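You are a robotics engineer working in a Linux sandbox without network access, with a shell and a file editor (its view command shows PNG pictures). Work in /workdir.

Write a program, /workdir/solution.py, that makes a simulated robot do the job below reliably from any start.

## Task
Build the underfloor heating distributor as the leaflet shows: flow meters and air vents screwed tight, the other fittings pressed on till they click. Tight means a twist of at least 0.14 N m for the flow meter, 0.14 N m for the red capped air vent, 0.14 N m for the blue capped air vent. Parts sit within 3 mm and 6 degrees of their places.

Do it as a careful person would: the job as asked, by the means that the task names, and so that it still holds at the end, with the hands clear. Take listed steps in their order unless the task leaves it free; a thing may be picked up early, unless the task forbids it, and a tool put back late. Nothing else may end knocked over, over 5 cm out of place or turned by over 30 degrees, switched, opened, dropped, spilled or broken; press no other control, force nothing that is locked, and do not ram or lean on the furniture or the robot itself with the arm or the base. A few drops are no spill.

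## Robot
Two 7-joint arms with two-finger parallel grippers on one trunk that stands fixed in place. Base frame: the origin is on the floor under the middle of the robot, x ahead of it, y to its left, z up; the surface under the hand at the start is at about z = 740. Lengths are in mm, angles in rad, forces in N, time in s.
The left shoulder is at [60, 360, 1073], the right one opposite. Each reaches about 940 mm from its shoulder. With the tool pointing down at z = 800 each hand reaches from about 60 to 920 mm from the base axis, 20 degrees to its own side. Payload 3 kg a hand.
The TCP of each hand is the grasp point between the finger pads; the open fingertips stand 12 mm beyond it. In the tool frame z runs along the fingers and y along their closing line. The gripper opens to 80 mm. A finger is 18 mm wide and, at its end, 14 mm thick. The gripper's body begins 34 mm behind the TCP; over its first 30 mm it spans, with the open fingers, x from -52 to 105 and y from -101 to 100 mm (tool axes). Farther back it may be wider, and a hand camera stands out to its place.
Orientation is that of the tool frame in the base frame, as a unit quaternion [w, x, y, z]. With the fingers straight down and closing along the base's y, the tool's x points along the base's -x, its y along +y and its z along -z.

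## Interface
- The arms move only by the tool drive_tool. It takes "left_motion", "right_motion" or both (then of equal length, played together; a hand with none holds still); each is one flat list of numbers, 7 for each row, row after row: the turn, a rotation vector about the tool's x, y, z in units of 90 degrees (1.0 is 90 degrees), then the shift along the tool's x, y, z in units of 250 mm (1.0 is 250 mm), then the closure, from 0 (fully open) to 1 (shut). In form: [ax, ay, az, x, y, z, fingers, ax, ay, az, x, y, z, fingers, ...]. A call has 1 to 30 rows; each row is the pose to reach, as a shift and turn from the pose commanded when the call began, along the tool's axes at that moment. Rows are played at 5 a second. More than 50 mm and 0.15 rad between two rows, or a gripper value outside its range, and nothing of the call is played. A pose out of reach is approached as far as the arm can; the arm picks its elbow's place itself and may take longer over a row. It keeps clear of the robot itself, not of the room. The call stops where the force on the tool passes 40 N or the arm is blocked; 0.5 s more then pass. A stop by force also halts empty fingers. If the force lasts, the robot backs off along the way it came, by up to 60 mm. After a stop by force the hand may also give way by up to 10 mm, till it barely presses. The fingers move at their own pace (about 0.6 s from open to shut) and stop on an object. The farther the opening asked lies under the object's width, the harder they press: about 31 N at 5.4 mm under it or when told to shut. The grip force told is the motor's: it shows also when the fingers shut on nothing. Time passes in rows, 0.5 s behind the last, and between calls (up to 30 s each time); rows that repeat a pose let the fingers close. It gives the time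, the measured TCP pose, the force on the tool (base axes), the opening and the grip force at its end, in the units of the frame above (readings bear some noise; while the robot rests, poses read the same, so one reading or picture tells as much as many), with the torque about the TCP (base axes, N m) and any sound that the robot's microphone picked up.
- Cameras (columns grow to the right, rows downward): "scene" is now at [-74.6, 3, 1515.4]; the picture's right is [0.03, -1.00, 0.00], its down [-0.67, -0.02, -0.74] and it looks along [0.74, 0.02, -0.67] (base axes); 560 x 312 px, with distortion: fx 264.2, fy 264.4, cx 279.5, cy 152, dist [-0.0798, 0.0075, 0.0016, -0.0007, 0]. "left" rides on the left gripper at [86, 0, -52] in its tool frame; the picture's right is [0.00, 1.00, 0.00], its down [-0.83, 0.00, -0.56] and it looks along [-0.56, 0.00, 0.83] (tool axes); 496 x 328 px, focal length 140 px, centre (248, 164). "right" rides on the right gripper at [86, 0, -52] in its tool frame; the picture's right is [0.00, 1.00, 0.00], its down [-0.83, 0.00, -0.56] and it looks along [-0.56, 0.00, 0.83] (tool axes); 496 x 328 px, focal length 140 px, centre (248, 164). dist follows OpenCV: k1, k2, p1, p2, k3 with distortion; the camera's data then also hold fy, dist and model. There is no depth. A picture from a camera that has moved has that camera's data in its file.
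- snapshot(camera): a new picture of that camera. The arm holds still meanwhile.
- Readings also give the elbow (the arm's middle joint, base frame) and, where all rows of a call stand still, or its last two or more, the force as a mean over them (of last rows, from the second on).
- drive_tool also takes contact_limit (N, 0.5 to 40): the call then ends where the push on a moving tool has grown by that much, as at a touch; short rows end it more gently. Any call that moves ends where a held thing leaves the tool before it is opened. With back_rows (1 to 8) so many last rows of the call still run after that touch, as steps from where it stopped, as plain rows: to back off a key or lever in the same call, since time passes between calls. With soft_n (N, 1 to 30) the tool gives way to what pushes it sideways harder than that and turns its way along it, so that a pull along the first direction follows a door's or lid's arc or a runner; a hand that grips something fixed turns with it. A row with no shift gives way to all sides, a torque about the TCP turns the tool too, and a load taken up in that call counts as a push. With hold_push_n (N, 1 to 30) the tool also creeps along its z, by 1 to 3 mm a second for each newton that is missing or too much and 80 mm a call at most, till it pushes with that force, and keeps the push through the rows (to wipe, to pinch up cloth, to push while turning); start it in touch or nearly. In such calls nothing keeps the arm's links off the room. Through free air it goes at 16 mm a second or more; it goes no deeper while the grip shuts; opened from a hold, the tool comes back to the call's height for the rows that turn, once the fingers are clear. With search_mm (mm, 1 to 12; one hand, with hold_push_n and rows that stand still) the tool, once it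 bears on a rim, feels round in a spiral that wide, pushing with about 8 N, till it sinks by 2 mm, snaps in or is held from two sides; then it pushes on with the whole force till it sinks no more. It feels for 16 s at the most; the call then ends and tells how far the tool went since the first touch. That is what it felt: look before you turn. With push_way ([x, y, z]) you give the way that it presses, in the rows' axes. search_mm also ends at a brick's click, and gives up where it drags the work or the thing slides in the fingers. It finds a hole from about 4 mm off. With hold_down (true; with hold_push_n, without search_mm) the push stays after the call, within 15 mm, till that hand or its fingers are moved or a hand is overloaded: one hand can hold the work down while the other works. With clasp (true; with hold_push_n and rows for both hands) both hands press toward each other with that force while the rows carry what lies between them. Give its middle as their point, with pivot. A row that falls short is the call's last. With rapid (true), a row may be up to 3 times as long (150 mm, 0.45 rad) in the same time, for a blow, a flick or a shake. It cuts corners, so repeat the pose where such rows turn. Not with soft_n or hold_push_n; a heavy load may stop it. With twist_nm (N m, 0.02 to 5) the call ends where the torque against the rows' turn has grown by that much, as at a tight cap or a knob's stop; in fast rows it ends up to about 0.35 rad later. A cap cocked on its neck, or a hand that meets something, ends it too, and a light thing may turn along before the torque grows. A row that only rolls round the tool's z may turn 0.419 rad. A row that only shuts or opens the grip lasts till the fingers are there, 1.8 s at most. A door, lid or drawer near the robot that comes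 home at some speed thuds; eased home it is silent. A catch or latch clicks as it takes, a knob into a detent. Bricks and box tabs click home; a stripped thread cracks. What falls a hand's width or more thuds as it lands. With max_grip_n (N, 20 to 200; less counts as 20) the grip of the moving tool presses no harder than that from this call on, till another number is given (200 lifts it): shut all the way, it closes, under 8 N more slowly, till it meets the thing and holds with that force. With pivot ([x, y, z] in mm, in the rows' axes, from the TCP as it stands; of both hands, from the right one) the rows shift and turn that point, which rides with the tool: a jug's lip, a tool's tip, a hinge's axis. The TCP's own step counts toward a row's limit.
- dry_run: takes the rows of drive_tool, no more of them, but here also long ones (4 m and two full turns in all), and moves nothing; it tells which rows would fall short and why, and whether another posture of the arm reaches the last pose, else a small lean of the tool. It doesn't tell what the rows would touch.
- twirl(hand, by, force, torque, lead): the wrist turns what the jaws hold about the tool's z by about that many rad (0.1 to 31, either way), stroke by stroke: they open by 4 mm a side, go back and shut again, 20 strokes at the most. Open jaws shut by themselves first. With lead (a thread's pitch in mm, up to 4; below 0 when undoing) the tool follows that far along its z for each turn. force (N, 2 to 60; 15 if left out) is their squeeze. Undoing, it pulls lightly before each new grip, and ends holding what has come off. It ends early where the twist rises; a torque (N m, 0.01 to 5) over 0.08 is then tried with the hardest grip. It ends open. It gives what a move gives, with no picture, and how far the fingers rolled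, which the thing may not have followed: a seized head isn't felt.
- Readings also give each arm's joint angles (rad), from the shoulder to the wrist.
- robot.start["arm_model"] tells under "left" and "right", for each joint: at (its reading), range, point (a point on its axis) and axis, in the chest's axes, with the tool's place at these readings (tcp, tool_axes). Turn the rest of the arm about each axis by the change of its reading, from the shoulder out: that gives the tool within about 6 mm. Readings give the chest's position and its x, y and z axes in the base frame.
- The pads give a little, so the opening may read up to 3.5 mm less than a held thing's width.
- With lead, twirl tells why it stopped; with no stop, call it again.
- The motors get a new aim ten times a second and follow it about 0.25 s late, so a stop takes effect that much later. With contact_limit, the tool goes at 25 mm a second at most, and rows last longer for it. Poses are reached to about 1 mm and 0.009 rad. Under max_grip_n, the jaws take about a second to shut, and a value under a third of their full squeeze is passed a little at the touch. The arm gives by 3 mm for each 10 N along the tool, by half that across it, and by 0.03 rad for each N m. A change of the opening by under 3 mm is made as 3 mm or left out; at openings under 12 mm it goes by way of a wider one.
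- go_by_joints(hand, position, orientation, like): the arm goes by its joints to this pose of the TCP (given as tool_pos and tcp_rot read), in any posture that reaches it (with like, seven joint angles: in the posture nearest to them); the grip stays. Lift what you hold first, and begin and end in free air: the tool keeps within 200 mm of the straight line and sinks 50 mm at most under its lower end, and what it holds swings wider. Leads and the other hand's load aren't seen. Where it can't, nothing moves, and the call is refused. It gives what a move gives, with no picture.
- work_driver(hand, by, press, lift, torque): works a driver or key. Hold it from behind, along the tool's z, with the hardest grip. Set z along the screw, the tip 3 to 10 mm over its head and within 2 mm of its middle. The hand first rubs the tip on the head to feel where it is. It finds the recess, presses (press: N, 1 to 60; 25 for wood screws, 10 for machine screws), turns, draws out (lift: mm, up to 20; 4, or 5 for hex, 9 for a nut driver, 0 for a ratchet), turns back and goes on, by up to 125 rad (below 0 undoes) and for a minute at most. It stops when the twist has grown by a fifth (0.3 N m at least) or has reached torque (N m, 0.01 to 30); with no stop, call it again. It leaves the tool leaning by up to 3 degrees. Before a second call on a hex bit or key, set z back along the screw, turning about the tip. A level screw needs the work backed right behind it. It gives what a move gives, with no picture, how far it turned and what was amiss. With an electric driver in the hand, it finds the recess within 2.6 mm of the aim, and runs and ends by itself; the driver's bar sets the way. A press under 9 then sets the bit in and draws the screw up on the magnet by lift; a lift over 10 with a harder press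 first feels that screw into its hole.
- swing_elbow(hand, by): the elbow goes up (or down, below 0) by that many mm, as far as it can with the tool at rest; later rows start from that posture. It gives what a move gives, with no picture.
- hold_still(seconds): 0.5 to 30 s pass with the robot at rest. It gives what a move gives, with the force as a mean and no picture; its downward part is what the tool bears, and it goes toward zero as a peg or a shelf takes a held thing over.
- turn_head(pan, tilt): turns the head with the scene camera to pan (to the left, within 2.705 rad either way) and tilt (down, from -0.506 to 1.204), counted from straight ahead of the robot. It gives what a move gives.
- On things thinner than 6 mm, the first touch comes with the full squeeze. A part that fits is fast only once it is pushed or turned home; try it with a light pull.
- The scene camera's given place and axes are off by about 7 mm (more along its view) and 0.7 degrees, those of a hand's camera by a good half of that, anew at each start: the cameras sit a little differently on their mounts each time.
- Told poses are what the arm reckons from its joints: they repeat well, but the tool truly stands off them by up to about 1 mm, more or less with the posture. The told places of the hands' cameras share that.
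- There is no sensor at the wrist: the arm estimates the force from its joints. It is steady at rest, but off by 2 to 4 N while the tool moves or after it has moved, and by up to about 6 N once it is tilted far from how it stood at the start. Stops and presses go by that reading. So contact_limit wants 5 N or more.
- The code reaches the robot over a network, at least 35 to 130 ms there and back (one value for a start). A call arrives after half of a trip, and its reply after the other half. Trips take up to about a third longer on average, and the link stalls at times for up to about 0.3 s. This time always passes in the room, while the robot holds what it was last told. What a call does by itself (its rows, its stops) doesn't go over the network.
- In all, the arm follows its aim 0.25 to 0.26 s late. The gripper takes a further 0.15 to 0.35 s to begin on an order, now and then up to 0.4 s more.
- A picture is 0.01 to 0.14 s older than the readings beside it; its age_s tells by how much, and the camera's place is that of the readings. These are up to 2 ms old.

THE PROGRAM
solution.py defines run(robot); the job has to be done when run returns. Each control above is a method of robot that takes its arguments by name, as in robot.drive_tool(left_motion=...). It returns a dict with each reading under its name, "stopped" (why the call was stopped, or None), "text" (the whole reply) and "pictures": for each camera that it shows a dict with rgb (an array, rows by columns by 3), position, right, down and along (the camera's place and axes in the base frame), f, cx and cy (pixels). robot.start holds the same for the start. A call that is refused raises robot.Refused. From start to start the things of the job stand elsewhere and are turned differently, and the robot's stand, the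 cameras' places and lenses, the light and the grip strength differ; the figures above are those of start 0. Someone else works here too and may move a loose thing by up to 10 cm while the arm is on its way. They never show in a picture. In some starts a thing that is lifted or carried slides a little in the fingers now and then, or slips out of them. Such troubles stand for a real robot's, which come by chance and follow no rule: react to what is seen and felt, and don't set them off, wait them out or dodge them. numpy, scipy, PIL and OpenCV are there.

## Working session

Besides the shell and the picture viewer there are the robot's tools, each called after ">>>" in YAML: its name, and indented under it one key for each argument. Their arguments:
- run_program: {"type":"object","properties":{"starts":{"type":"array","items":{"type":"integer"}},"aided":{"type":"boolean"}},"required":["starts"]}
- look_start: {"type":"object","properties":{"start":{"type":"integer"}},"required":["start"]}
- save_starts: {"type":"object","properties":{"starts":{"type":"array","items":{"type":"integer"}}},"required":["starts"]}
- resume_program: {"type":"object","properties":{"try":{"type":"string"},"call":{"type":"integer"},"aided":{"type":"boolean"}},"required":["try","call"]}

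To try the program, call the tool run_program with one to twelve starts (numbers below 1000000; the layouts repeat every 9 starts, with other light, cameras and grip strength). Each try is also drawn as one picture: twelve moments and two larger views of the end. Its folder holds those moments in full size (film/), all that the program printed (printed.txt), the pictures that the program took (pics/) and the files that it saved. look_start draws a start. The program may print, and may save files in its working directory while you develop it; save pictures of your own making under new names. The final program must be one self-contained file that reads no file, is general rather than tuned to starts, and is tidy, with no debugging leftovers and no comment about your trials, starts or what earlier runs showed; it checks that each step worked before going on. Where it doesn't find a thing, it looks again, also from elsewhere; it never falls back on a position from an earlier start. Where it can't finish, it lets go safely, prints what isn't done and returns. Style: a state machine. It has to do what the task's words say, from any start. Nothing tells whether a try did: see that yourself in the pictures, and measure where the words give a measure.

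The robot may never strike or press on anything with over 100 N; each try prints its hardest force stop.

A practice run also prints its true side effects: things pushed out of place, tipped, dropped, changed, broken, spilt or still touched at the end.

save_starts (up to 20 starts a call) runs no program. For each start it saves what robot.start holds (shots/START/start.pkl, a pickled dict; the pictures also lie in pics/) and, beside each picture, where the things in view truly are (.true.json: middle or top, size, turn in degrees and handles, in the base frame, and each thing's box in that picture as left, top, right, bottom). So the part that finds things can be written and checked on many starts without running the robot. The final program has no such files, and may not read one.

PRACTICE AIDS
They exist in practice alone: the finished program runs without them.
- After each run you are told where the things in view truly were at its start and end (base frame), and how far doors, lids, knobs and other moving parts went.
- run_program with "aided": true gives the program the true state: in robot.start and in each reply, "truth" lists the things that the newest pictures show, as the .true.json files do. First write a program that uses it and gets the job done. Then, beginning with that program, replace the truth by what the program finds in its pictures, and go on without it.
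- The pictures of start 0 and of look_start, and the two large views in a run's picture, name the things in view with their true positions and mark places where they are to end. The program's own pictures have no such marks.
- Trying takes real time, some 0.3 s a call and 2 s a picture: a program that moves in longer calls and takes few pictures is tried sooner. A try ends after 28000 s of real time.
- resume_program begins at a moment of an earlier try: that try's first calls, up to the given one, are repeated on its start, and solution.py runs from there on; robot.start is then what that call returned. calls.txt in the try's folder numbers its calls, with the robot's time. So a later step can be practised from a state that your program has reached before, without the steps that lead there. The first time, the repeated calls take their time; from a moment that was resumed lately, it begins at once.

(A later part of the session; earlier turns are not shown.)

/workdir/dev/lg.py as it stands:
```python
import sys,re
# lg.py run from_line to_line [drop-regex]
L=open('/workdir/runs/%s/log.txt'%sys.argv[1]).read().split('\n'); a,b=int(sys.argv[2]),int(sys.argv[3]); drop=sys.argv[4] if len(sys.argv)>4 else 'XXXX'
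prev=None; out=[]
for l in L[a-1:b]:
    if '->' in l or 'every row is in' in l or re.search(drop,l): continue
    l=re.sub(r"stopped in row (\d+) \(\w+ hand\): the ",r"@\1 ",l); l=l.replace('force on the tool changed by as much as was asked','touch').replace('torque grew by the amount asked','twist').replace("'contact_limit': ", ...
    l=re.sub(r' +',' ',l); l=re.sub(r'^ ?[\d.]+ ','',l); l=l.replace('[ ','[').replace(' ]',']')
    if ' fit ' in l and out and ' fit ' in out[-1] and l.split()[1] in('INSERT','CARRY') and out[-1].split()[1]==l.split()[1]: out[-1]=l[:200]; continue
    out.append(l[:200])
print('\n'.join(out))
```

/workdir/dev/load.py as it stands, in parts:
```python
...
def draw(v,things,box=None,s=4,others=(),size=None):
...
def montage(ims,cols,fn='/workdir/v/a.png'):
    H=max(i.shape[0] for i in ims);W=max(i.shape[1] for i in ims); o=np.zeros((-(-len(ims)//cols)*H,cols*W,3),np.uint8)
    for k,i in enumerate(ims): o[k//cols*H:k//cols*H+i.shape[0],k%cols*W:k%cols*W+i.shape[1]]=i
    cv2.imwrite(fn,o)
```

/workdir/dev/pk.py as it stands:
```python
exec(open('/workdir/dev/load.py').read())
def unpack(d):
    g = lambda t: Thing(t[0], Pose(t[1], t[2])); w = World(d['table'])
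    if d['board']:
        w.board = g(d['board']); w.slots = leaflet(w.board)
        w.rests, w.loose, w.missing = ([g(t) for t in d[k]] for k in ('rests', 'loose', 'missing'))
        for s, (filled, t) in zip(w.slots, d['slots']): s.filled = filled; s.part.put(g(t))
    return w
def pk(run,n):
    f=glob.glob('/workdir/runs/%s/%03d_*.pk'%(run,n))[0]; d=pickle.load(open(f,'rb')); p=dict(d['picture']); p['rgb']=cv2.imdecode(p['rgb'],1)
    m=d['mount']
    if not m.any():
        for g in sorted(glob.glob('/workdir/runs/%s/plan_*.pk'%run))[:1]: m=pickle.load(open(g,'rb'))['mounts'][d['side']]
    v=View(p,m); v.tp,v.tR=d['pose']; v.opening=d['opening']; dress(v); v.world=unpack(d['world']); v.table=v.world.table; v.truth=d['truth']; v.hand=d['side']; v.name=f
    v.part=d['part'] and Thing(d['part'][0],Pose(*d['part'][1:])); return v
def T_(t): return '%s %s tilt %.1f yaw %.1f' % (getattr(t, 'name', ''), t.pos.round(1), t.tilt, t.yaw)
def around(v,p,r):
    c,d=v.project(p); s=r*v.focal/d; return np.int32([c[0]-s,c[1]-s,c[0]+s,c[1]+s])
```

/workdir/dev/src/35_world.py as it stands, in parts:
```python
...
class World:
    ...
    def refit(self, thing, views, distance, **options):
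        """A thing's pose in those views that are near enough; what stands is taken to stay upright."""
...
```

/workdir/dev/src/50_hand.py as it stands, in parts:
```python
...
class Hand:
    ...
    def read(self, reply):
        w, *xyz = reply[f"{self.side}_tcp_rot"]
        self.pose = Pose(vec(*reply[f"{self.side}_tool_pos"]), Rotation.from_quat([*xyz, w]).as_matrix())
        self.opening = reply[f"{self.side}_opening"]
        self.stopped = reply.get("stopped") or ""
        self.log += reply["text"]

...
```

```bash
cd /workdir/dev; f=../runs/027_start11/log.txt; n=$(grep -n "look 58 " $f | cut -d: -f1); python3 lg.py 027_start11 $((n-16)) $((n+1)) | cut -c1-160; echo; f=../runs/027_start13/log.txt; n=$(grep -n "look 141 " $f | cut -d: -f1); python3 lg.py 027_start13 $((n-6)) $((n+210)) "AIM|FIND +drive" | cut -c1-185 | head -90
```

```text
c168 AIM look 54 bar clamp [631.0, -473.0] z740.0 tilt 0 yaw -113.0
c169 AIM drive r 5 [806. -112.3 878.3] [0.1 4.9 0.2] o 59.8 F [-0.4, 0.2, -0.7] Tz -0.09 
c170 AIM look 55 bar clamp [631.0, -473.0] z740.0 tilt 0 yaw -113.0
c170 AIM fit board [757.9 -25.4 739.3] tilt 0.0 yaw 0.0 moved [-0.8 -1.1 0.] n 115 share 0.86 2
c171 PICK drive r 15 [629.1 -472.8 824.6] [-23.6 5.1 0.] o 33.6 F [-1.0, 1.1, -0.5] Tz -0.13 
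c172 PICK look 56 bar clamp [631.0, -473.0] z740.0 tilt 0 yaw -113.0
c172 PICK fit clamp [630.9 -472.9 739.3] tilt 0.0 yaw -23.2 moved [0.3 0. 0.] n 62 share 0.92 1
c173 PICK drive r 8 {cl8.0} [631.1 -472.7 757.9] [-23.6 4.7 -0.2] o 33.6 F [-0.4, 0.3, -0.4] Tz -0.02 
c174 PICK look 57 bar clamp [631.0, -473.0] z740.0 tilt 0 yaw -113.0
c174 PICK fit clamp [630.7 -473.2 739.3] tilt 0.0 yaw -23.2 moved [-0.2 -0.3 0.] n 62 share 0.73 1
c174 PICK fit clamp [630.8 -473.1 739.3] tilt 0.0 yaw -23.1 moved [-0.1 -0.1 0.] n 124 share 0.81 2
c175 PICK drive r 2 {g200} [631.1 -472.7 758.1] [-23.1 4.7 -0.2] o 18.9 F [-0.3, 0.3, 0.0] Tz -0.05 
c175 PICK hold [1.7 -0. 18.7] planned [1.3 0. 18.4]
c176 CARRY drive r 19 [807.1 -114. 883.7] [0. 5. -0.1] o 18.6 F [-0.3, 0.6, 0.3] Tz -0.11 
c177 CARRY look 58 bar clamp [807.0, -114.0] z861.0 tilt 0 yaw -90.0
c177 CARRY fit clamp [808.4 -114. 859.7] tilt 0.5 yaw -0.0 moved [1.3 -0. -5.2] n 40 share 1.00 1

c755 PICK fit red thermometer [704.2 306.9 739.7] tilt 0.0 yaw 1.5 moved [-0.1 -0. 0.] n 76 share 0.53 1
c755 PICK fit red thermometer [704.3 306.8 739.7] tilt 0.0 yaw 1.5 moved [0. -0.1 0.] n 166 share 0.52 2
c756 PICK drive l 2 {g200} [704.3 308.2 757.5] [-58.8 14.9 0.3] o 33.0 F [-1.1, -1.0, 0.5] Tz 0.01 
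c756 PICK hold [3.4 -0. 17.5] planned [3.9 -0. 18.]
c757 CARRY drive l 13 [805.2 103.6 882.7] [-74.9 15.1 -0.1] o 32.8 F [-1.4, -0.5, -1.2] Tz 0.21 
c758 CARRY look 141 red dial therm [805.0, 104.0] z856.0 tilt 0 yaw -101.0
c758 CARRY fit red thermometer [805.1 103.8 852.7] tilt 2.8 yaw -14.9 moved [-0.2 0.7 0.3] n 83 share 0.39 1
c759 INSERT drive l 13 {cl8.0} [805.8 103.5 873.] [-75. 17.7 0.2] o 32.5 F [0.8, -2.0, -1.3] Tz -0.02 ['@12 touch']
c759 INSERT rise 3.3 off [0.3 -0.1] tries 16
c760 PRESS drive l 17 {cl28} [806.9 101.1 864.3] [-75.3 18.2 0.7] o 32.5 F [-6.5, -5.0, 25.2] Tz 0.02 ['heard: snap']
c760 PRESS rise -5.4
c761 RELEASE drive l 2 [806.9 101. 864.3] [-75.3 18.2 0.5] o 42.6 F [-0.4, -2.5, -0.6] Tz 0.13 
c762 RELEASE drive l 4 [806.5 103.2 876.] [-75.2 17.6 0.2] o 42.6 F [-0.1, -1.5, -1.3] Tz 0.06 
c763 CHECK look 142 red dial therm [807.0, 101.0] z840.0 tilt 0 yaw -99.0
c763 CHECK fit red thermometer [805.8 102.5 838.9] tilt 0.0 yaw 0.0 moved [0. 0. -0.8] n 79 share 0.42 1
c764 PLAN drive l 17 [447.7 479.4 947.9] [0.6 0.2 -0.5] o 79.6 F [-0.2, -1.7, -0.7] Tz 0.06 
c765 PLAN MOVE right blue thermometer [697.4 -322.1 739.7] tilt 0.0 yaw -70.2 pick [697.2 -322.4 762.2][49.8 5. 0.] place [709.6 101.5 834.2][75. 5. -0.] slot score 4.1
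c770 PICK drive r 17 [697.8 -323. 824.5] [49.8 4.9 0.1] o 46.8 F [-1.1, -1.5, 1.8] Tz -0.12 
c771 PICK look 145 blue dial ther [698.0, -322.0] z740.0 tilt 0 yaw -120.0
c771 PICK fit blue thermometer [697.4 -322. 739.7] tilt 0.0 yaw -70.2 moved [0. 0.1 0.] n 90 share 0.57 1
c772 PICK drive r 8 {cl8.0} [697.3 -321.7 762.5] [49.9 5.2 -0.3] o 46.8 F [-1.3, -1.6, 2.0] Tz 0.03 
c773 PICK look 146 blue dial ther [698.0, -322.0] z740.0 tilt 0 yaw -120.0
c773 PICK fit blue thermometer [697.5 -322.2 739.7] tilt 0.0 yaw -70.2 moved [0.1 -0.2 0.] n 88 share 0.80 1
c773 PICK fit blue thermometer [697.5 -322.1 739.7] tilt 0.0 yaw -70.2 moved [0.1 -0.1 0.] n 178 share 0.67 2
c774 PICK drive r 2 {g200} [697.3 -321.8 762.5] [49.9 5.2 -0.3] o 32.3 F [-1.4, -1.5, 1.8] Tz 0.0 
c774 PICK hold [2.2 -0. 22.7] planned [1.7 0. 22.4]
c775 CARRY drive r 21 [699. -276.6 801.9] [52.3 5.1 -0.2] o 0.0 F [-0.2, -0.2, 0.3] Tz -0.2 ['@5 held thing left the tool']
c775 CARRY TROUBLE
c776 RECOVER drive r 2 [699.1 -276.7 801.4] [52.3 5.1 -0.1] o 46.8 F [-0.3, -1.0, 0.2] Tz -0.06 
c777 RECOVER drive r 4 [698.4 -276.5 825.1] [52.1 5.1 -0.1] o 46.8 F [-0.7, 0.4, 0.4] Tz -0.18 
c779 FIND look 147 blue dial ther [684.0, -304.0] z730.0 tilt 56 yaw -120.0
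c781 FIND look 148 blue dial ther [684.0, -304.0] z730.0 tilt 56 yaw -120.0
c783 FIND look 149 blue dial ther [684.0, -304.0] z730.0 tilt 56 yaw -120.0
c783 FIND fit blue thermometer [689.3 -313. 746.9] tilt 57.6 yaw 93.8 moved [1.9 3.2 1.5] n 234 share 0.56 3
c784 PLAN MOVE right blue thermometer [689.3 -313. 746.9] tilt 57.6 yaw 93.8 pick [679.9 -299.8 760.5][-46.7 2.1 -8.8] place [584.9 -266.6 760.7][-45. -55. 0.] ASIDE score 9.8
c785 PICK drive r 11 [647.6 -330.7 831.9] [-46.6 2.1 -9.] o 46.8 F [-1.9, 0.1, 1.3] Tz -0.09 
c786 PICK look 150 blue dial ther [684.0, -304.0] z730.0 tilt 56 yaw -120.0
c787 PICK drive r 5 [679. -299.1 830.] [-46.6 2.1 -9.1] o 46.8 F [-0.9, -2.3, -1.0] Tz -0.16 
c788 PICK look 151 blue dial ther [684.0, -304.0] z730.0 tilt 56 yaw -120.0
c788 PICK fit blue thermometer [688.5 -310.8 748.4] tilt 53.9 yaw 96.5 moved [-0.7 2.2 1.6] n 180 share 0.71 2
c789 PICK drive r 8 {cl8.0} [679.6 -299.2 763.3] [-44.8 -1. -6.5] o 46.8 F [-1.6, 0.5, 0.6] Tz -0.03 
c790 PICK look 152 blue dial ther [684.0, -304.0] z730.0 tilt 56 yaw -120.0
c790 PICK fit blue thermometer [687.9 -310.2 748.4] tilt 53.9 yaw 96.4 moved [-0.6 0.6 0.] n 80 share 0.88 1
c790 PICK fit blue thermometer [689. -310.7 747.3] tilt 52.8 yaw 97.5 moved [0.5 0.2 -1.2] n 260 share 0.77 3
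c791 PICK drive r 2 {g200} [679.6 -299.3 763.4] [-44.8 -1. -6.5] o 32.8 F [-1.5, 0.6, 0.6] Tz -0.02 
c791 PICK hold [-15. -0. 15.9] planned [-15.6 0. 14.4]
c792 CARRY drive r 11 [585.6 -266.3 772.1] [-44.8 -55.3 0.3] o 32.8 F [-0.4, -1.5, 0.7] Tz -0.16 
c793 LAY drive r 8 {cl8.0} [584.9 -267.1 761.4] [-45.3 -54.8 -0.4] o 32.3 F [-1.8, -0.4, 0.3] Tz -0.03 ['@8 touch']
c794 LAY drive r 2 [584.8 -267.1 761.4] [-45.3 -54.8 -0.4] o 47.5 F [-1.8, -0.5, 0.3] Tz -0.03 
c795 LAY drive r 5 [584.4 -267. 829.] [-45.3 -54.8 -0.4] o 47.5 F [-2.8, -1.3, 0.9] Tz -0.36 
c796 LAY look 153 blue dial ther [583.0, -265.0] z740.0 tilt 0 yaw -118.0
c796 LAY fit blue thermometer [582.9 -265. 739.7] tilt 0.0 yaw 104.9 moved [1.2 -1. 0.] n 80 share 0.61 1
c797 PLAN drive r 14 [449.7 -480.3 949.3] [0.2 0.2 0.1] o 80.0 F [-0.6, -0.7, 1.4] Tz -0.29 
c798 PLAN MOVE left blue thermometer [582.9 -265. 739.7] tilt 0.0 yaw 104.9 pick [582.6 -263.6 757.9][-75.1 25. 0.] place [709.3 103.3 829.9][-75. 25. 0.] slot score 5.0
c803 PICK drive l 16 [583.6 -264.4 825.6] [-75. 24.7 0.2] o 47.7 F [0.5, -1.4, -0.2] Tz -0.1 
c804 PICK look 156 blue dial ther [583.0, -265.0] z740.0 tilt 0 yaw -118.0
c804 PICK fit blue thermometer [582.3 -263.1 739.7] tilt 0.0 yaw 104.9 moved [-0.7 1.9 0.] n 90 share 0.46 1
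c805 PICK drive l 8 {cl8.0} [582.8 -262.2 758.5] [-75. 25.4 0.1] o 47.7 F [-0.7, -1.5, 0.8] Tz 0.0 
c806 PICK look 157 blue dial ther [583.0, -265.0] z740.0 tilt 0 yaw -118.0
c806 PICK fit blue thermometer [580.6 -262.2 739.7] tilt 0.0 yaw 104.9 moved [-1.7 0.9 0.] n 71 share 0.27 1
c806 PICK TROUBLE
c807 RECOVER drive l 5 [582.9 -262.1 826.5] [-75. 25.4 0.1] o 47.7 F [0.2, -2.4, -0.8] Tz 0.02 
c810 FIND look 158 blue dial ther [583.0, -265.0] z740.0 tilt 0 yaw -118.0
c812 FIND look 159 blue dial ther [583.0, -265.0] z740.0 tilt 0 yaw -118.0
c814 FIND look 160 blue dial ther [583.0, -265.0] z740.0 tilt 0 yaw -118.0
c814 FIND fit blue thermometer [582.8 -264.8 739.7] tilt 0.0 yaw 68.2 moved [-1.8 0.3 0.] n 235 share 0.65 3
c815 PLAN drive r 12 [448.6 -480.3 949.2] [-0.3 0.2 0.2] o 80.0 F [-1.7, -1.0, -0.5] Tz -0.07 
c816 PLAN MOVE left blue thermometer [582.8 -264.8 739.7] tilt 0.0 yaw 68.2 pick [582.3 -263.4 757.9][-66.8 25. -0.] place [709.3 103.3 829.9][-75. 25. 0.] slot score 5.0
c821 PICK drive l 16 [581.8 -263.3 826.1] [-67. 24.8 -0.2] o 47.7 F [-0.4, -2.4, -1.8] Tz 0.21 
c822 PICK look 163 blue dial ther [583.0, -265.0] z740.0 tilt 0 yaw -118.0
c822 PICK fit blue thermometer [582.3 -263.6 739.7] tilt 0.0 yaw 68.2 moved [-0.5 1.2 0.] n 90 share 0.49 1
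c823 PICK drive l 8 {cl8.0} [581.6 -262.7 757.8] [-66.7 25.2 0.1] o 47.7 F [-0.7, -2.4, 0.5] Tz 0.07 
c824 PICK look 164 blue dial ther [583.0, -265.0] z740.0 tilt 0 yaw -118.0
c824 PICK fit blue thermometer [582.5 -264.5 739.7] tilt 0.0 yaw 68.2 moved [0.2 -0.9 0.] n 71 share 0.25 1
c824 PICK TROUBLE
c825 RECOVER drive l 5 [582.2 -262.8 826.5] [-66.7 25.2 0.1] o 47.7 F [-0.4, -1.4, -1.9] Tz 0.16 
c828 FIND look 165 blue dial ther [583.0, -265.0] z740.0 tilt 0 yaw -118.0
c830 FIND look 166 blue dial ther [583.0, -265.0] z740.0 tilt 0 yaw -118.0
c832 FIND look 167 blue dial ther [583.0, -265.0] z740.0 tilt 0 yaw -118.0
c832 FIND fit blue thermometer [582.9 -264.5 739.7] tilt 0.0 yaw 83.2 moved [-1.5 -0.6 0.] n 236 share 0.63 3
c833 PLAN drive r 12 [450.9 -479.5 949.8] [-0.1 0.1 -0.2] o 80.0 F [-0.5, 0.8, 1.4] Tz -0.14 
c834 PLAN MOVE left blue thermometer [582.9 -264.5 739.7] tilt 0.0 yaw 83.2 pick [582.3 -263.2 757.9][-66.8 25. -0.] place [709.3 103.3 829.9][-75. 25. 0.] slot score 5.0
c839 PICK drive l 16 [580.7 -263.7 826.4] [-66.9 24.9 -0.2] o 47.7 F [-0.9, -1.6, 0.1] Tz 0.08 
c840 PICK look 170 blue dial ther [583.0, -265.0] z740.0 tilt 0 yaw -118.0
c840 PICK fit blue thermometer [582.1 -263.7 739.7] tilt 0.0 yaw 83.2 moved [-0.8 0.8 0.] n 90 share 0.50 1
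c841 PICK drive l 8 {cl8.0} [581.8 -262.5 758.6] [-67.1 25.1 0.3] o 47.7 F [0.0, -1.5, -0.3] Tz 0.08 
c842 PICK look 171 blue dial ther [583.0, -265.0] z740.0 tilt 0 yaw -118.0
c842 PICK fit blue thermometer [581.5 -263.4 739.7] tilt 0.0 yaw 83.2 moved [-0.6 0.3 0.] n 68 share 0.25 1
c842 PICK TROUBLE
c843 RECOVER drive l 5 [581.9 -261.5 826.] [-67.1 25.1 0.3] o 47.7 F [-0.3, -1.8, -1.5] Tz 0.1 
```

```bash
cd /workdir/dev; cat > t20.py <<'EOF'
exec(open('/workdir/dev/pk.py').read())
ims=[]
for run,n in (('027_start13',157),('027_start13',156),('027_start13',140),('027_start13',146),('027_start19',119),('027_start14',117),('027_start12',31),('027_start13',48)):
    v=pk(run,n); p=v.world.refit(v.part,[v],200).pose; b=around(v,p.middle,34)
    ims+= [draw(v,[],b,size=300),draw(v,[p],b,size=300)]
montage(ims,4)
EOF
python3 t20.py
```

```text
(no output)
```

View /workdir/v/a.png

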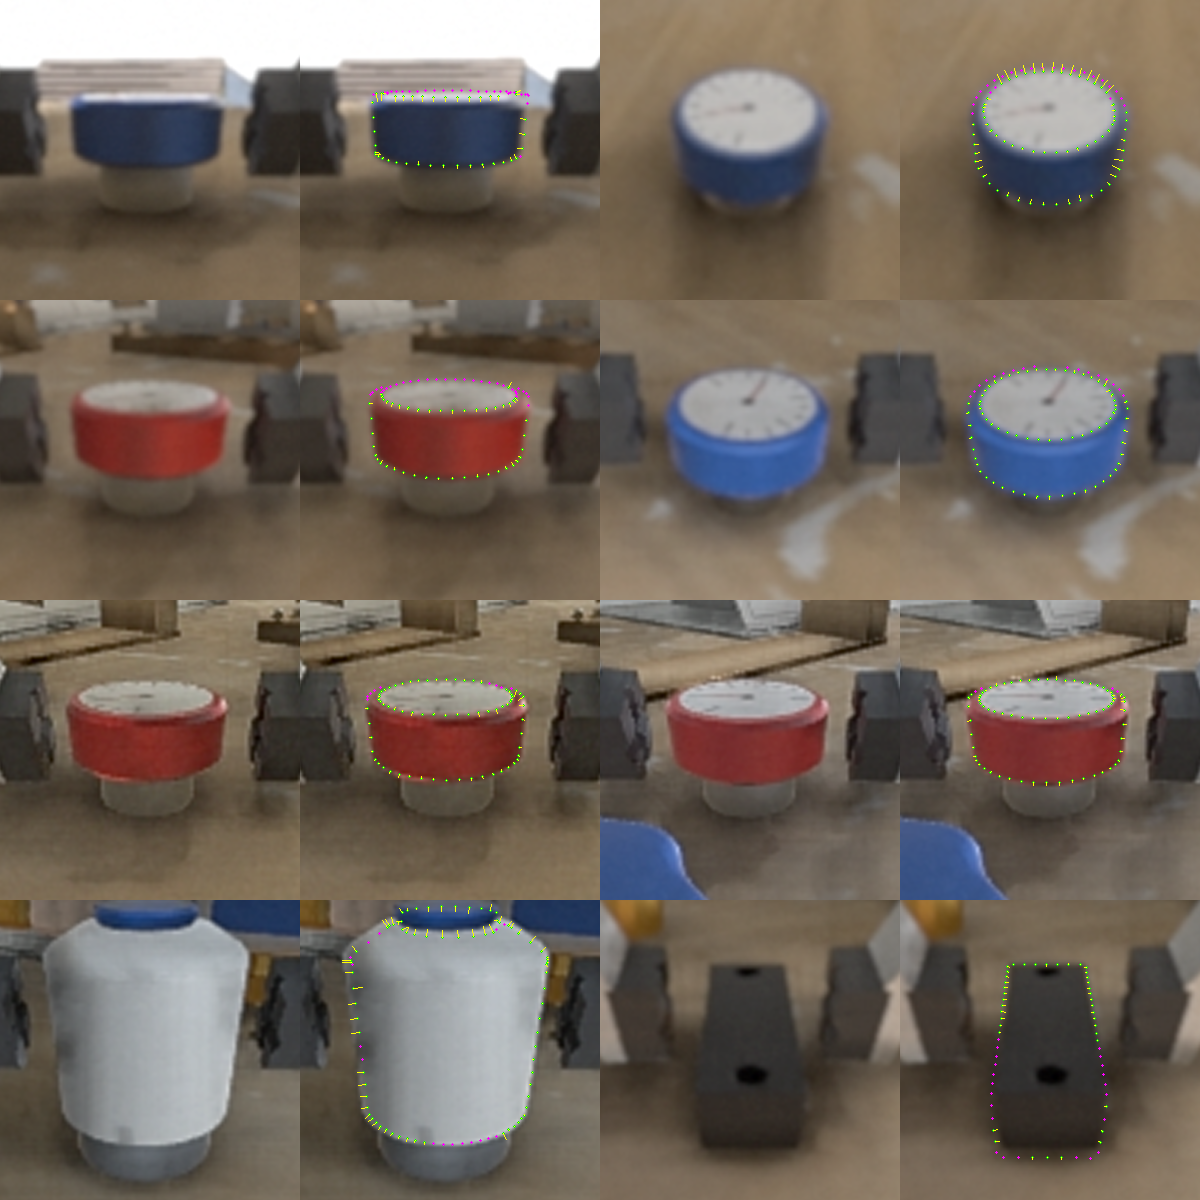

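```bash
cd /workdir/dev; wc -l src/*; cat src/00_head.py src/10_shapes.py src/20_camera.py
```

```text
   96 src/00_head.py
  200 src/10_shapes.py
  152 src/20_camera.py
  183 src/30_fit.py
  166 src/35_world.py
  258 src/40_plan.py
   94 src/50_hand.py
  471 src/60_machine.py
 1620 total
"""Builds the underfloor heating distributor in the order of its leaflet.

Lengths are in mm, angles in degrees unless noted, and places are in the robot's base frame.
"""
from dataclasses import dataclass
from enum import Enum
from functools import cached_property, lru_cache

import cv2
import numpy as np
from scipy.optimize import least_squares
from scipy.spatial.transform import Rotation

# ---------------------------------------------------------------- geometry

UP = np.array([0.0, 0.0, 1.0])
DOWN = np.diag([-1.0, 1.0, -1.0])       # fingers down, closing along the base's y
SIGN = {"left": 1, "right": -1}


def vec(*values):
    return np.array(values, float)


def unit(vectors):
    return vectors / np.linalg.norm(vectors, axis=-1, keepdims=True)


def turn(axes, angles):
    return Rotation.from_euler(axes, angles, degrees=True).as_matrix()


def tool(yaw, lean=0.0, roll=0.0):
    """Orientation of a tool that points down, rolled, leaning forward and then yawed."""
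    return turn("ZYX", [yaw, -lean, roll]) @ DOWN


def tool_angles(rot):
    return Rotation.from_matrix(rot @ DOWN).as_euler("ZYX", degrees=True) * [1, -1, 1]


def swing(start, goal):
    """The least turn that takes one direction into another."""
    axis = np.cross(start, goal)
    return Rotation.from_rotvec(unit(axis + 1e-12) * np.arctan2(np.linalg.norm(axis), start @ goal)).as_matrix()


def wrap(angle, period=360.0):
    return (angle + period / 2) % period - period / 2


def ramp(values, zero, one):
    return np.clip((values - zero) / (one - zero), 0, 1)


def flat(point):
    return vec(point[0], point[1], 0.0)


def apart(a, b):
    return float(np.hypot(a[0] - b[0], a[1] - b[1]))


class Pose:
    def __init__(self, pos, rot):
        self.pos, self.rot = pos, rot

    def __matmul__(self, other):
        return Pose(self.place(other.pos), self.rot @ other.rot)

    @property
    def tilt(self):
        return float(np.degrees(np.arccos(np.clip(self.rot[2, 2], -1, 1))))

    @property
    def yaw(self):
        return float(np.degrees(np.arctan2(self.rot[1, 0], self.rot[0, 0])))

    def place(self, points):
        return self.pos + points @ self.rot.T

    def inverse(self):
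        return Pose(-self.pos @ self.rot, self.rot.T)

    def shifted(self, shift):
        return Pose(self.pos + shift, self.rot)

    def turned(self, rot, about):
        return Pose(about + rot @ (self.pos - about), rot @ self.rot)

    def at_height(self, z):
        return Pose(flat(self.pos) + z * UP, self.rot)


class Trouble(Exception):
    """A step did not go as planned."""


# ---------------------------------------------------------------- shapes of the things

RED, BLUE, WHITE, BLACK, BRASS, GREY, WOOD = range(7)      # the last two are not told apart in pictures


class Solid:
    """A convex piece of one colour between two rings of corners."""

    def __init__(self, low, high, colour):
        n = len(low)
        self.colour, self.corners = colour, np.vstack([low, high])
        this, following = np.arange(n), (np.arange(n) + 1) % n
        faces = np.vstack([np.c_[this, following, this + n], [0, 1, 2], [n, n + 1, n + 2]])
        a, b, c = self.corners[faces.T]
        normals = unit(np.cross(b - a, c - a))
        self.normals = normals * np.sign(np.sum(normals * (a - self.corners.mean(0)), 1))[:, None]
        self.levels = np.sum(self.normals * a, 1)
        # Each edge: its two corners and the two faces that meet in it.
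        self.edges = np.vstack([np.c_[this, following, this, this * 0 + n],
                                np.c_[this + n, following + n, this, this * 0 + n + 1],
                                np.c_[following, following + n, this, following]])


def block(xs, ys, zs, colour):
    ring = vec(xs[0], ys[0], xs[1], ys[0], xs[1], ys[1], xs[0], ys[1]).reshape(4, 2)
    return Solid(*(np.c_[ring, np.full(4, z)] for z in zs), colour)


def drum(radii, zs, colour, x=0.0, y=0.0, sides=20):
    """An upright cylinder or, with two radii, a cone."""
    angles = np.arange(sides) * 2 * np.pi / sides
    return Solid(*(np.c_[x + r * np.cos(angles), y + r * np.sin(angles), np.full(sides, z)]
                   for r, z in zip(np.broadcast_to(radii, 2), zs)), colour)


class Shape:
    """A thing as a set of solids in its own frame, whose origin is the middle of its foot."""

    def __init__(self, *solids):
        self.solids = solids
        self.corners = np.vstack([s.corners for s in solids])
        self.colours = np.array([s.colour for s in solids])
        most = max(len(s.levels) for s in solids)
        self.normals = np.float32([np.resize(s.normals, (most, 3)) for s in solids])
        self.levels = np.float32([np.resize(s.levels, most) for s in solids])
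        self.middle = (self.corners.min(0) + self.corners.max(0)) / 2
        self.radius = np.linalg.norm(self.corners - self.middle, axis=1).max()

    def cast(self, origins, rays):
        """How far each ray goes till it meets a solid, and which one that is."""
        normals = self.normals.reshape(-1, 3).T
        shape = (-1, *self.levels.shape)
        rates = (np.float32(rays) @ normals).reshape(shape) + np.float32(1e-9)
        steps = (self.levels - (np.float32(origins) @ normals).reshape(shape)) / rates
        enter = np.where(rates < 0, steps, -np.inf).max(2)
        leave = np.where(rates > 0, steps, np.inf).min(2)
        depths = np.where((enter < leave) & (enter > 0), enter, np.inf)
        return depths.min(1), depths.argmin(1)

    @cached_property
    def frame(self):
        """Points along all edges."""
        points = np.vstack([np.linspace(*solid.corners[ends], int(np.ptp(solid.corners[ends], axis=0).max() / 6) + 2)
                            for solid in self.solids for ends in solid.edges[:, :2]])
        return points[np.unique(np.round(points / 5), axis=0, return_index=True)[1]]

    @cached_property
    def skin(self):
        """Points spread over the open surface where its colour is known: places, normals and colours."""
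        rng = np.random.default_rng(0)
        rays = unit(rng.normal(size=(4000, 3)))
        origins = rng.uniform(self.corners.min(0), self.corners.max(0), rays.shape) - 2.1 * self.radius * rays
        depths, which = self.cast(origins, rays)
        colours = np.where(np.isfinite(depths), self.colours[which], GREY)
        groups = [np.flatnonzero(colours == colour) for colour in range(GREY)]
        shares = np.sqrt([len(group) for group in groups])
        hit = np.concatenate([group[:int(140 * share / shares.sum())] for group, share in zip(groups, shares)])
        points, which = origins[hit] + depths[hit, None] * rays[hit], which[hit]
        face = (np.einsum("nfk,nk->nf", self.normals[which], points) - self.levels[which]).argmax(1)
        return np.float32(points), self.normals[which, face], colours[hit]


def prism(ring, ys, colour):
    """A piece along a bar, from the corners of its cross-section about the bar's axis."""
    return Solid(*(np.c_[ring[:, 0], np.full(len(ring), y), ring[:, 1] + 16] for y in ys), colour)


def hexagon(radius):
    angles = np.radians(np.arange(30, 390, 60))
    return radius * np.c_[np.cos(angles), np.sin(angles)]


def bevelled(half, low, high, bevel=3.5):
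    side = vec(half - bevel, low, half, low + bevel, half, high - bevel, half - bevel, high).reshape(4, 2)
    return np.vstack([side, side[::-1] * [-1, 1]])


BARS = ("red bar", "blue bar")
STUDS = (0.0, -48.0, 48.0)                      # places along a bar
VENT_STUD, DIAL_STUD, WHEEL_STEM = -130.0, 126.0, 172.0
BAR_TOP = 32.0
SEATS = {"red": vec(48, 0, 68), "blue": vec(-48, 0, 40)}
BRACKETS = (88.0, -88.0)
PINS = (22.4, -22.4)


def bar_shape(colour, stud):
    return Shape(
        prism(bevelled(16, -16, 16), (-148, 147.5), GREY), prism(bevelled(15, -16.5, 14.5), (148.5, 189.5), BRASS),
        prism(hexagon(15.9), (189.5, 204), BRASS), prism(hexagon(10.8), (-157.3, -148), BRASS),
        *(block((x, x + 0.3), (-66, 66), (7, 25), colour) for x in (-16.3, 16)),
        *(block((-20, 20), (y - 2, y + 2), (2, 29), GREY) for y in (-74, 74)),
        *(drum(13.2, (32, 32.3), colour, y=y) for y in STUDS),
        *(drum(stud, (32.3, 41), BRASS, y=y) for y in STUDS),
        *(drum(9.5, (-18, 0), GREY, y=y) for y in STUDS),
        drum(4.3, (32, 40.3), BRASS, y=VENT_STUD), drum(4.5, (32, 39.7), BRASS, y=DIAL_STUD),
        drum(4, (30.5, 41.3), GREY, y=WHEEL_STEM))


def board_shape():
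    solids = [block((-97, 97), (-124, 124), (0, 12), WOOD)]
    for y in BRACKETS:
        ys = (y - 10, y + 10)
        solids.append(block((-84, 84), ys, (12, 15), GREY))
        for colour, (x, _, z) in zip((RED, BLUE), SEATS.values()):
            solids += [block((x - 28, x + 28), ys, (15, z), GREY),
                       block((x - 28.3, x - 28), (y - 8, y + 8), (z - 15, z - 1), colour)]
            for pin in PINS:
                solids += [block((x + pin - 5.4, x + pin + 5.4), ys, (z, z + 32), BLACK),
                           drum(2.4, (z + 32, z + 41), GREY, x + pin, y, 8)]
    return Shape(*solids)


def vent_shape(colour):
    return Shape(drum(11.5, (0, 10.6), BRASS), drum(14.2, (10.6, 35), BRASS), drum((14.2, 6), (35, 40), BRASS),
                 drum(7.7, (40, 48.5), colour))


def thermometer_shape(colour):
    return Shape(drum(10, (0, 10.5), GREY), drum(16.6, (10.5, 22), colour), drum(14.1, (22, 22.4), WHITE))


def wheel_shape(colour):
    return Shape(drum(10, (0, 10), colour), drum(20, (10, 21.6), colour), drum(4.9, (21.6, 23.2), GREY))


def finger_shape():
    """A finger in the tool's axes, from the middle of the grip at its pad."""
    def ring(ys, z):
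        return vec(-10, ys[0], z, 10, ys[0], z, 10, ys[1], z, -10, ys[1], z).reshape(4, 3)
    return Shape(block((-9.5, 9.5), (0, 14.5), (-7, 12.5), GREY), Solid(ring((2, 16), -7), ring((12, 30), -36), GREY))


SHAPES = {
    "finger": finger_shape(),
    "board": board_shape(),
    "rest": Shape(block((-25, 25), (-125, 125), (0, 6), WOOD),
                  *(block((-25, 25), (y - 10, y + 10), (6, 26), WOOD) for y in (-112, 112))),
    "red bar": bar_shape(RED, 5.4), "blue bar": bar_shape(BLUE, 10.3),
    "clamp": Shape(block((-28, 28), (-10, 10), (0, 14), BLACK)),
    "flow meter": Shape(drum(12.7, (0, 13), BRASS), drum(10.3, (13, 21.5), RED), drum(7.3, (21.5, 56.3), WHITE),
                        drum(7.2, (56.3, 58.9), RED)),
    "actuator": Shape(drum(16, (0, 12), GREY), drum(19.6, (12, 43.6), WHITE),
                      drum((19.6, 12.2), (43.6, 48.4), WHITE), drum(9.2, (48.4, 50.8), BLUE)),
    "red vent": vent_shape(RED), "blue vent": vent_shape(BLUE),
    "red thermometer": thermometer_shape(RED), "blue thermometer": thermometer_shape(BLUE),
    "red wheel": wheel_shape(RED), "blue wheel": wheel_shape(BLUE),
}


class Thing(Pose):
    def __init__(self, name, pose):
        super().__init__(pose.pos, pose.rot)
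        self.name, self.shape, self.reliefs = name, SHAPES[name], {}

    @property
    def middle(self):
        return self.place(self.shape.middle)

    def put(self, pose):
        self.pos, self.rot, self.reliefs = pose.pos, pose.rot, {}

    def cast(self, origins, rays):
        return self.shape.cast((origins - self.pos) @ self.rot, rays @ self.rot)

    def relief(self, margin):
        """The height of its top, grown all round by a margin, on a grid of whole mm; and where that begins."""
        if not self.reliefs:
            corners = self.place(self.shape.corners)
            low, high = np.int32(corners.min(0)) - 1, np.int32(corners.max(0)) + 2
            grid = np.dstack(np.meshgrid(*map(np.arange, low[:2], high[:2]), high[2], indexing="ij"))
            depths = np.array([self.cast(row, vec(0.001, 0.002, -1)[None])[0] for row in grid])
            self.reliefs[0] = np.float32(np.maximum(high[2] - depths, 0)), low[:2]
        if margin not in self.reliefs:
            (heights, corner), wide = self.reliefs[0], int(margin)
            disc = np.uint8(np.hypot(*np.ogrid[-wide:wide + 1, -wide:wide + 1]) <= margin)
            self.reliefs[margin] = cv2.dilate(np.pad(heights, wide), disc) + margin, corner - wide
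        return self.reliefs[margin]


# ---------------------------------------------------------------- pictures

GRIPPER_ROW = 282


class View:
    """A picture of a hand's camera, with the place that it was taken from."""

    def __init__(self, picture, mount, fingers=()):
        self.fingers = list(fingers)
        self.rgb, self.focal = np.ascontiguousarray(picture["rgb"]), picture["f"]
        self.centre = vec(picture["cx"], picture["cy"]) - 0.5
        axes = np.c_[picture["right"], picture["down"], picture["along"]]
        self.told = vec(*picture["position"]), Rotation.from_matrix(axes).as_matrix()
        self.correct(mount)

    def correct(self, mount):
        """Applies the shift and twist by which the camera sits off its told place."""
        pos, rot = self.told
        self.pos = pos + rot @ mount[:3]
        self.rot = rot @ Rotation.from_rotvec(mount[3:], degrees=True).as_matrix()

    def project(self, points):
        """The pixels of these points, and their depths."""
        local = (points - self.pos) @ self.rot
        return local[..., :2] / np.maximum(local[..., 2:], 5.0) * self.focal + self.centre, local[..., 2]

    def rays(self, pixels):
        plane = (pixels - self.centre) / self.focal
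        return unit(np.concatenate([plane, np.ones_like(plane[..., :1])], -1) @ self.rot.T)

    def meet(self, pixels, height):
        rays = self.rays(pixels)
        return self.pos + rays * ((height - self.pos[2]) / rays[..., 2])[..., None]

    def within(self, pixels, border=2):
        """Whether pixels lie in the picture, off the gripper's body that fills its last rows."""
        return ((pixels > border) & (pixels < vec(self.rgb.shape[1] - 1, GRIPPER_ROW) - border)).all(-1)

    @cached_property
    def colours(self):
        """How much each pixel looks red, blue, white, black and brass. The gripper serves as white."""
        rgb = np.log(self.rgb + np.float32(4))
        chroma = rgb - np.median(rgb[GRIPPER_ROW + 20:, 100:-100:4], (0, 1))
        u, v = chroma[..., 0] - chroma[..., 1], chroma[..., 2] - chroma[..., 1]
        light = rgb.max(2) - np.median(rgb[:180:3, ::3].max(2))
        return np.array([ramp(u, 0.35, 0.65) * ramp(v, -0.7, -0.4), ramp(v - u, 0.35, 0.75),
                         ramp(abs(u - v), 0.26, 0.1) * ramp(light, -0.7, -0.35),
                         ramp(light + 1.2 * (u - v), -0.35, -0.95) * ramp(v - u, 0.6, 0.3) * ramp(light, -0.3, -0.6),
                         ramp(v, -0.35, -0.6) * ramp(u, 0.75, 0.5), 0 * u, 0 * u], np.float32)

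    def cover(self, things, colour):
        """Which pixels the pieces of one colour of these things fill."""
        mask = np.zeros(self.rgb.shape[:2], np.uint8)
        for thing in things:
            for solid in thing.shape.solids:
                if solid.colour == colour:
                    pixels, depths = self.project(thing.place(solid.corners))
                    if depths.max() > 5:
                        cv2.fillConvexPoly(mask, cv2.convexHull(np.int32(pixels * 8)), 1, shift=3)
        return cv2.dilate(mask, np.ones((5, 5))) > 0

    def behold(self, things, pixels):
        """The distance, colour and number of the solid that each pixel would show, of these things."""
        rays = self.rays(pixels)
        nearest, colours, solids = np.full(len(rays), np.inf), np.full(len(rays), WOOD), np.full(len(rays), -1)
        for number, thing in enumerate(things):
            aimed = np.flatnonzero(np.linalg.norm(np.cross(rays, thing.middle - self.pos), axis=1) < thing.shape.radius)
            if len(aimed):
                depths, which = thing.cast(self.pos, rays[aimed])
                nearer = depths < nearest[aimed]
                aimed, which = aimed[nearer], which[nearer]
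                nearest[aimed], colours[aimed] = depths[nearer], thing.shape.colours[which]
                solids[aimed] = which + 100 * number
        return nearest, colours, solids


def peak(patch):
    """Where the highest point of a 3 x 3 patch of samples lies, counted from its middle."""
    slope = vec(patch[2, 1] - patch[0, 1], patch[1, 2] - patch[1, 0]) / 2
    mixed = (patch[2, 2] + patch[0, 0] - patch[2, 0] - patch[0, 2]) / 4
    bend = np.diag([patch[2, 1] + patch[0, 1], patch[1, 2] + patch[1, 0]]) - 2 * patch[1, 1] * np.eye(2)
    return -np.linalg.lstsq(bend + mixed * (1 - np.eye(2)), slope, rcond=None)[0]


def table_map(view, grid):
    """The table's grain as seen from above, and the mm per pixel where it can be used."""
    pixels, depths = view.project(grid)
    u, v = np.float32(pixels).transpose(2, 0, 1)
    rgb = cv2.remap(view.rgb, u, v, cv2.INTER_CUBIC).astype(np.float32) + 8
    coarseness = 1 / (np.minimum(*(np.hypot(np.gradient(u, axis=k), np.gradient(v, axis=k)) for k in (0, 1))) + 1e-6)
    good = (depths > 20) & (u > 3) & (u < view.rgb.shape[1] - 4) & (v > 3) & (v < 200) & (coarseness < 3)
    red, green, blue = rgb.transpose(2, 0, 1)
    things = (blue > 1.15 * red) | (green < 0.58 * red) | (rgb.max(2) < 60) | (blue < 0.33 * red)
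    good &= cv2.dilate(np.uint8(things), np.ones((11, 11))) == 0
    grain = cv2.GaussianBlur(np.log(blue), (0, 0), 1.3) - cv2.GaussianBlur(np.log(blue), (0, 0), 6)
    return grain, np.where(cv2.erode(np.uint8(good), np.ones((33, 33))) > 0, coarseness, np.inf)


def table_marks(views, grid, slack, half=14):
    """Marks on the table that several views show, as rows of mark, view, pixel and weight."""
    grains, coarseness = map(np.array, zip(*(table_map(view, grid) for view in views)))
    sharpest = coarseness.argmin(0)
    strength = np.take_along_axis(np.array([cv2.cornerMinEigenVal(g, 15) for g in grains]), sharpest[None], 0)[0]
    strength[np.isfinite(coarseness).sum(0) < 2] = 0
    wide = half + slack
    strength[:wide], strength[-wide:], strength[:, :wide], strength[:, -wide:] = 0, 0, 0, 0
    spots = np.argwhere((strength == cv2.dilate(strength, np.ones((21, 21)))) & (strength > 0))
    rows = []
    for mark, (i, j) in enumerate(sorted(spots, key=lambda s: -strength[s[0], s[1]])[:150]):
        patch = grains[sharpest[i, j], i - half:i + half + 1, j - half:j + half + 1]
        sightings = []
        for k in np.flatnonzero(np.isfinite(coarseness[:, i, j])):
            match = cv2.matchTemplate(grains[k, i - wide:i + wide + 1, j - wide:j + wide + 1], patch,
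                                      cv2.TM_CCOEFF_NORMED)
            a, b = np.unravel_index(match.argmax(), match.shape)
            if match[a, b] > 0.75 and min(a, b) > 0 and max(a, b) < 2 * slack:
                shift = vec(a, b) - slack + np.clip(peak(match[a - 1:a + 2, b - 1:b + 2]), -1, 1)
                pixel = views[k].project(grid[i, j] + flat(shift))[0]
                sightings.append((mark, k, *pixel, 1 / (0.3 + 0.3 * coarseness[k, i, j])))
        if len(sightings) > 1:
            rows += sightings
    return np.array(rows).reshape(-1, 5)


def calibrate(views, table):
    """Finds a camera's mount and the table's height: with them all views agree on the table's marks."""
    middle = np.mean([view.pos for view in views], 0).round()
    xs, ys = np.meshgrid(middle[0] + np.arange(-220, 280), middle[1] + np.arange(-300, 320), indexing="ij")
    guess = np.r_[np.zeros(6), table]
    for slack in (12, 4):
        rows = table_marks(views, np.dstack([xs, ys, np.full(xs.shape, guess[6])]), slack)
        if len(rows) < 60:
            raise Trouble("too few marks on the table to calibrate a camera")
        marks, weights = np.unique(rows[:, 0], return_inverse=True)[1], rows[:, 4]

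        def scatter(values):
            places = np.zeros((len(rows), 3))
            for k, view in enumerate(views):
                view.correct(values[:6])
                places[rows[:, 1] == k] = view.meet(rows[rows[:, 1] == k, 2:4], values[6])
            means = np.c_[[np.bincount(marks, places[:, k] * weights ** 2) for k in (0, 1)]].T
            means /= np.bincount(marks, weights ** 2)[:, None]
            return ((places[:, :2] - means[marks]) * weights[:, None]).ravel()

        guess = least_squares(scatter, guess, loss="cauchy", f_scale=0.7).x
        error = np.median(np.abs(scatter(guess)))
    if error > 0.8:
        raise Trouble("the views of the table do not agree")
    return guess[:6], guess[6]
```

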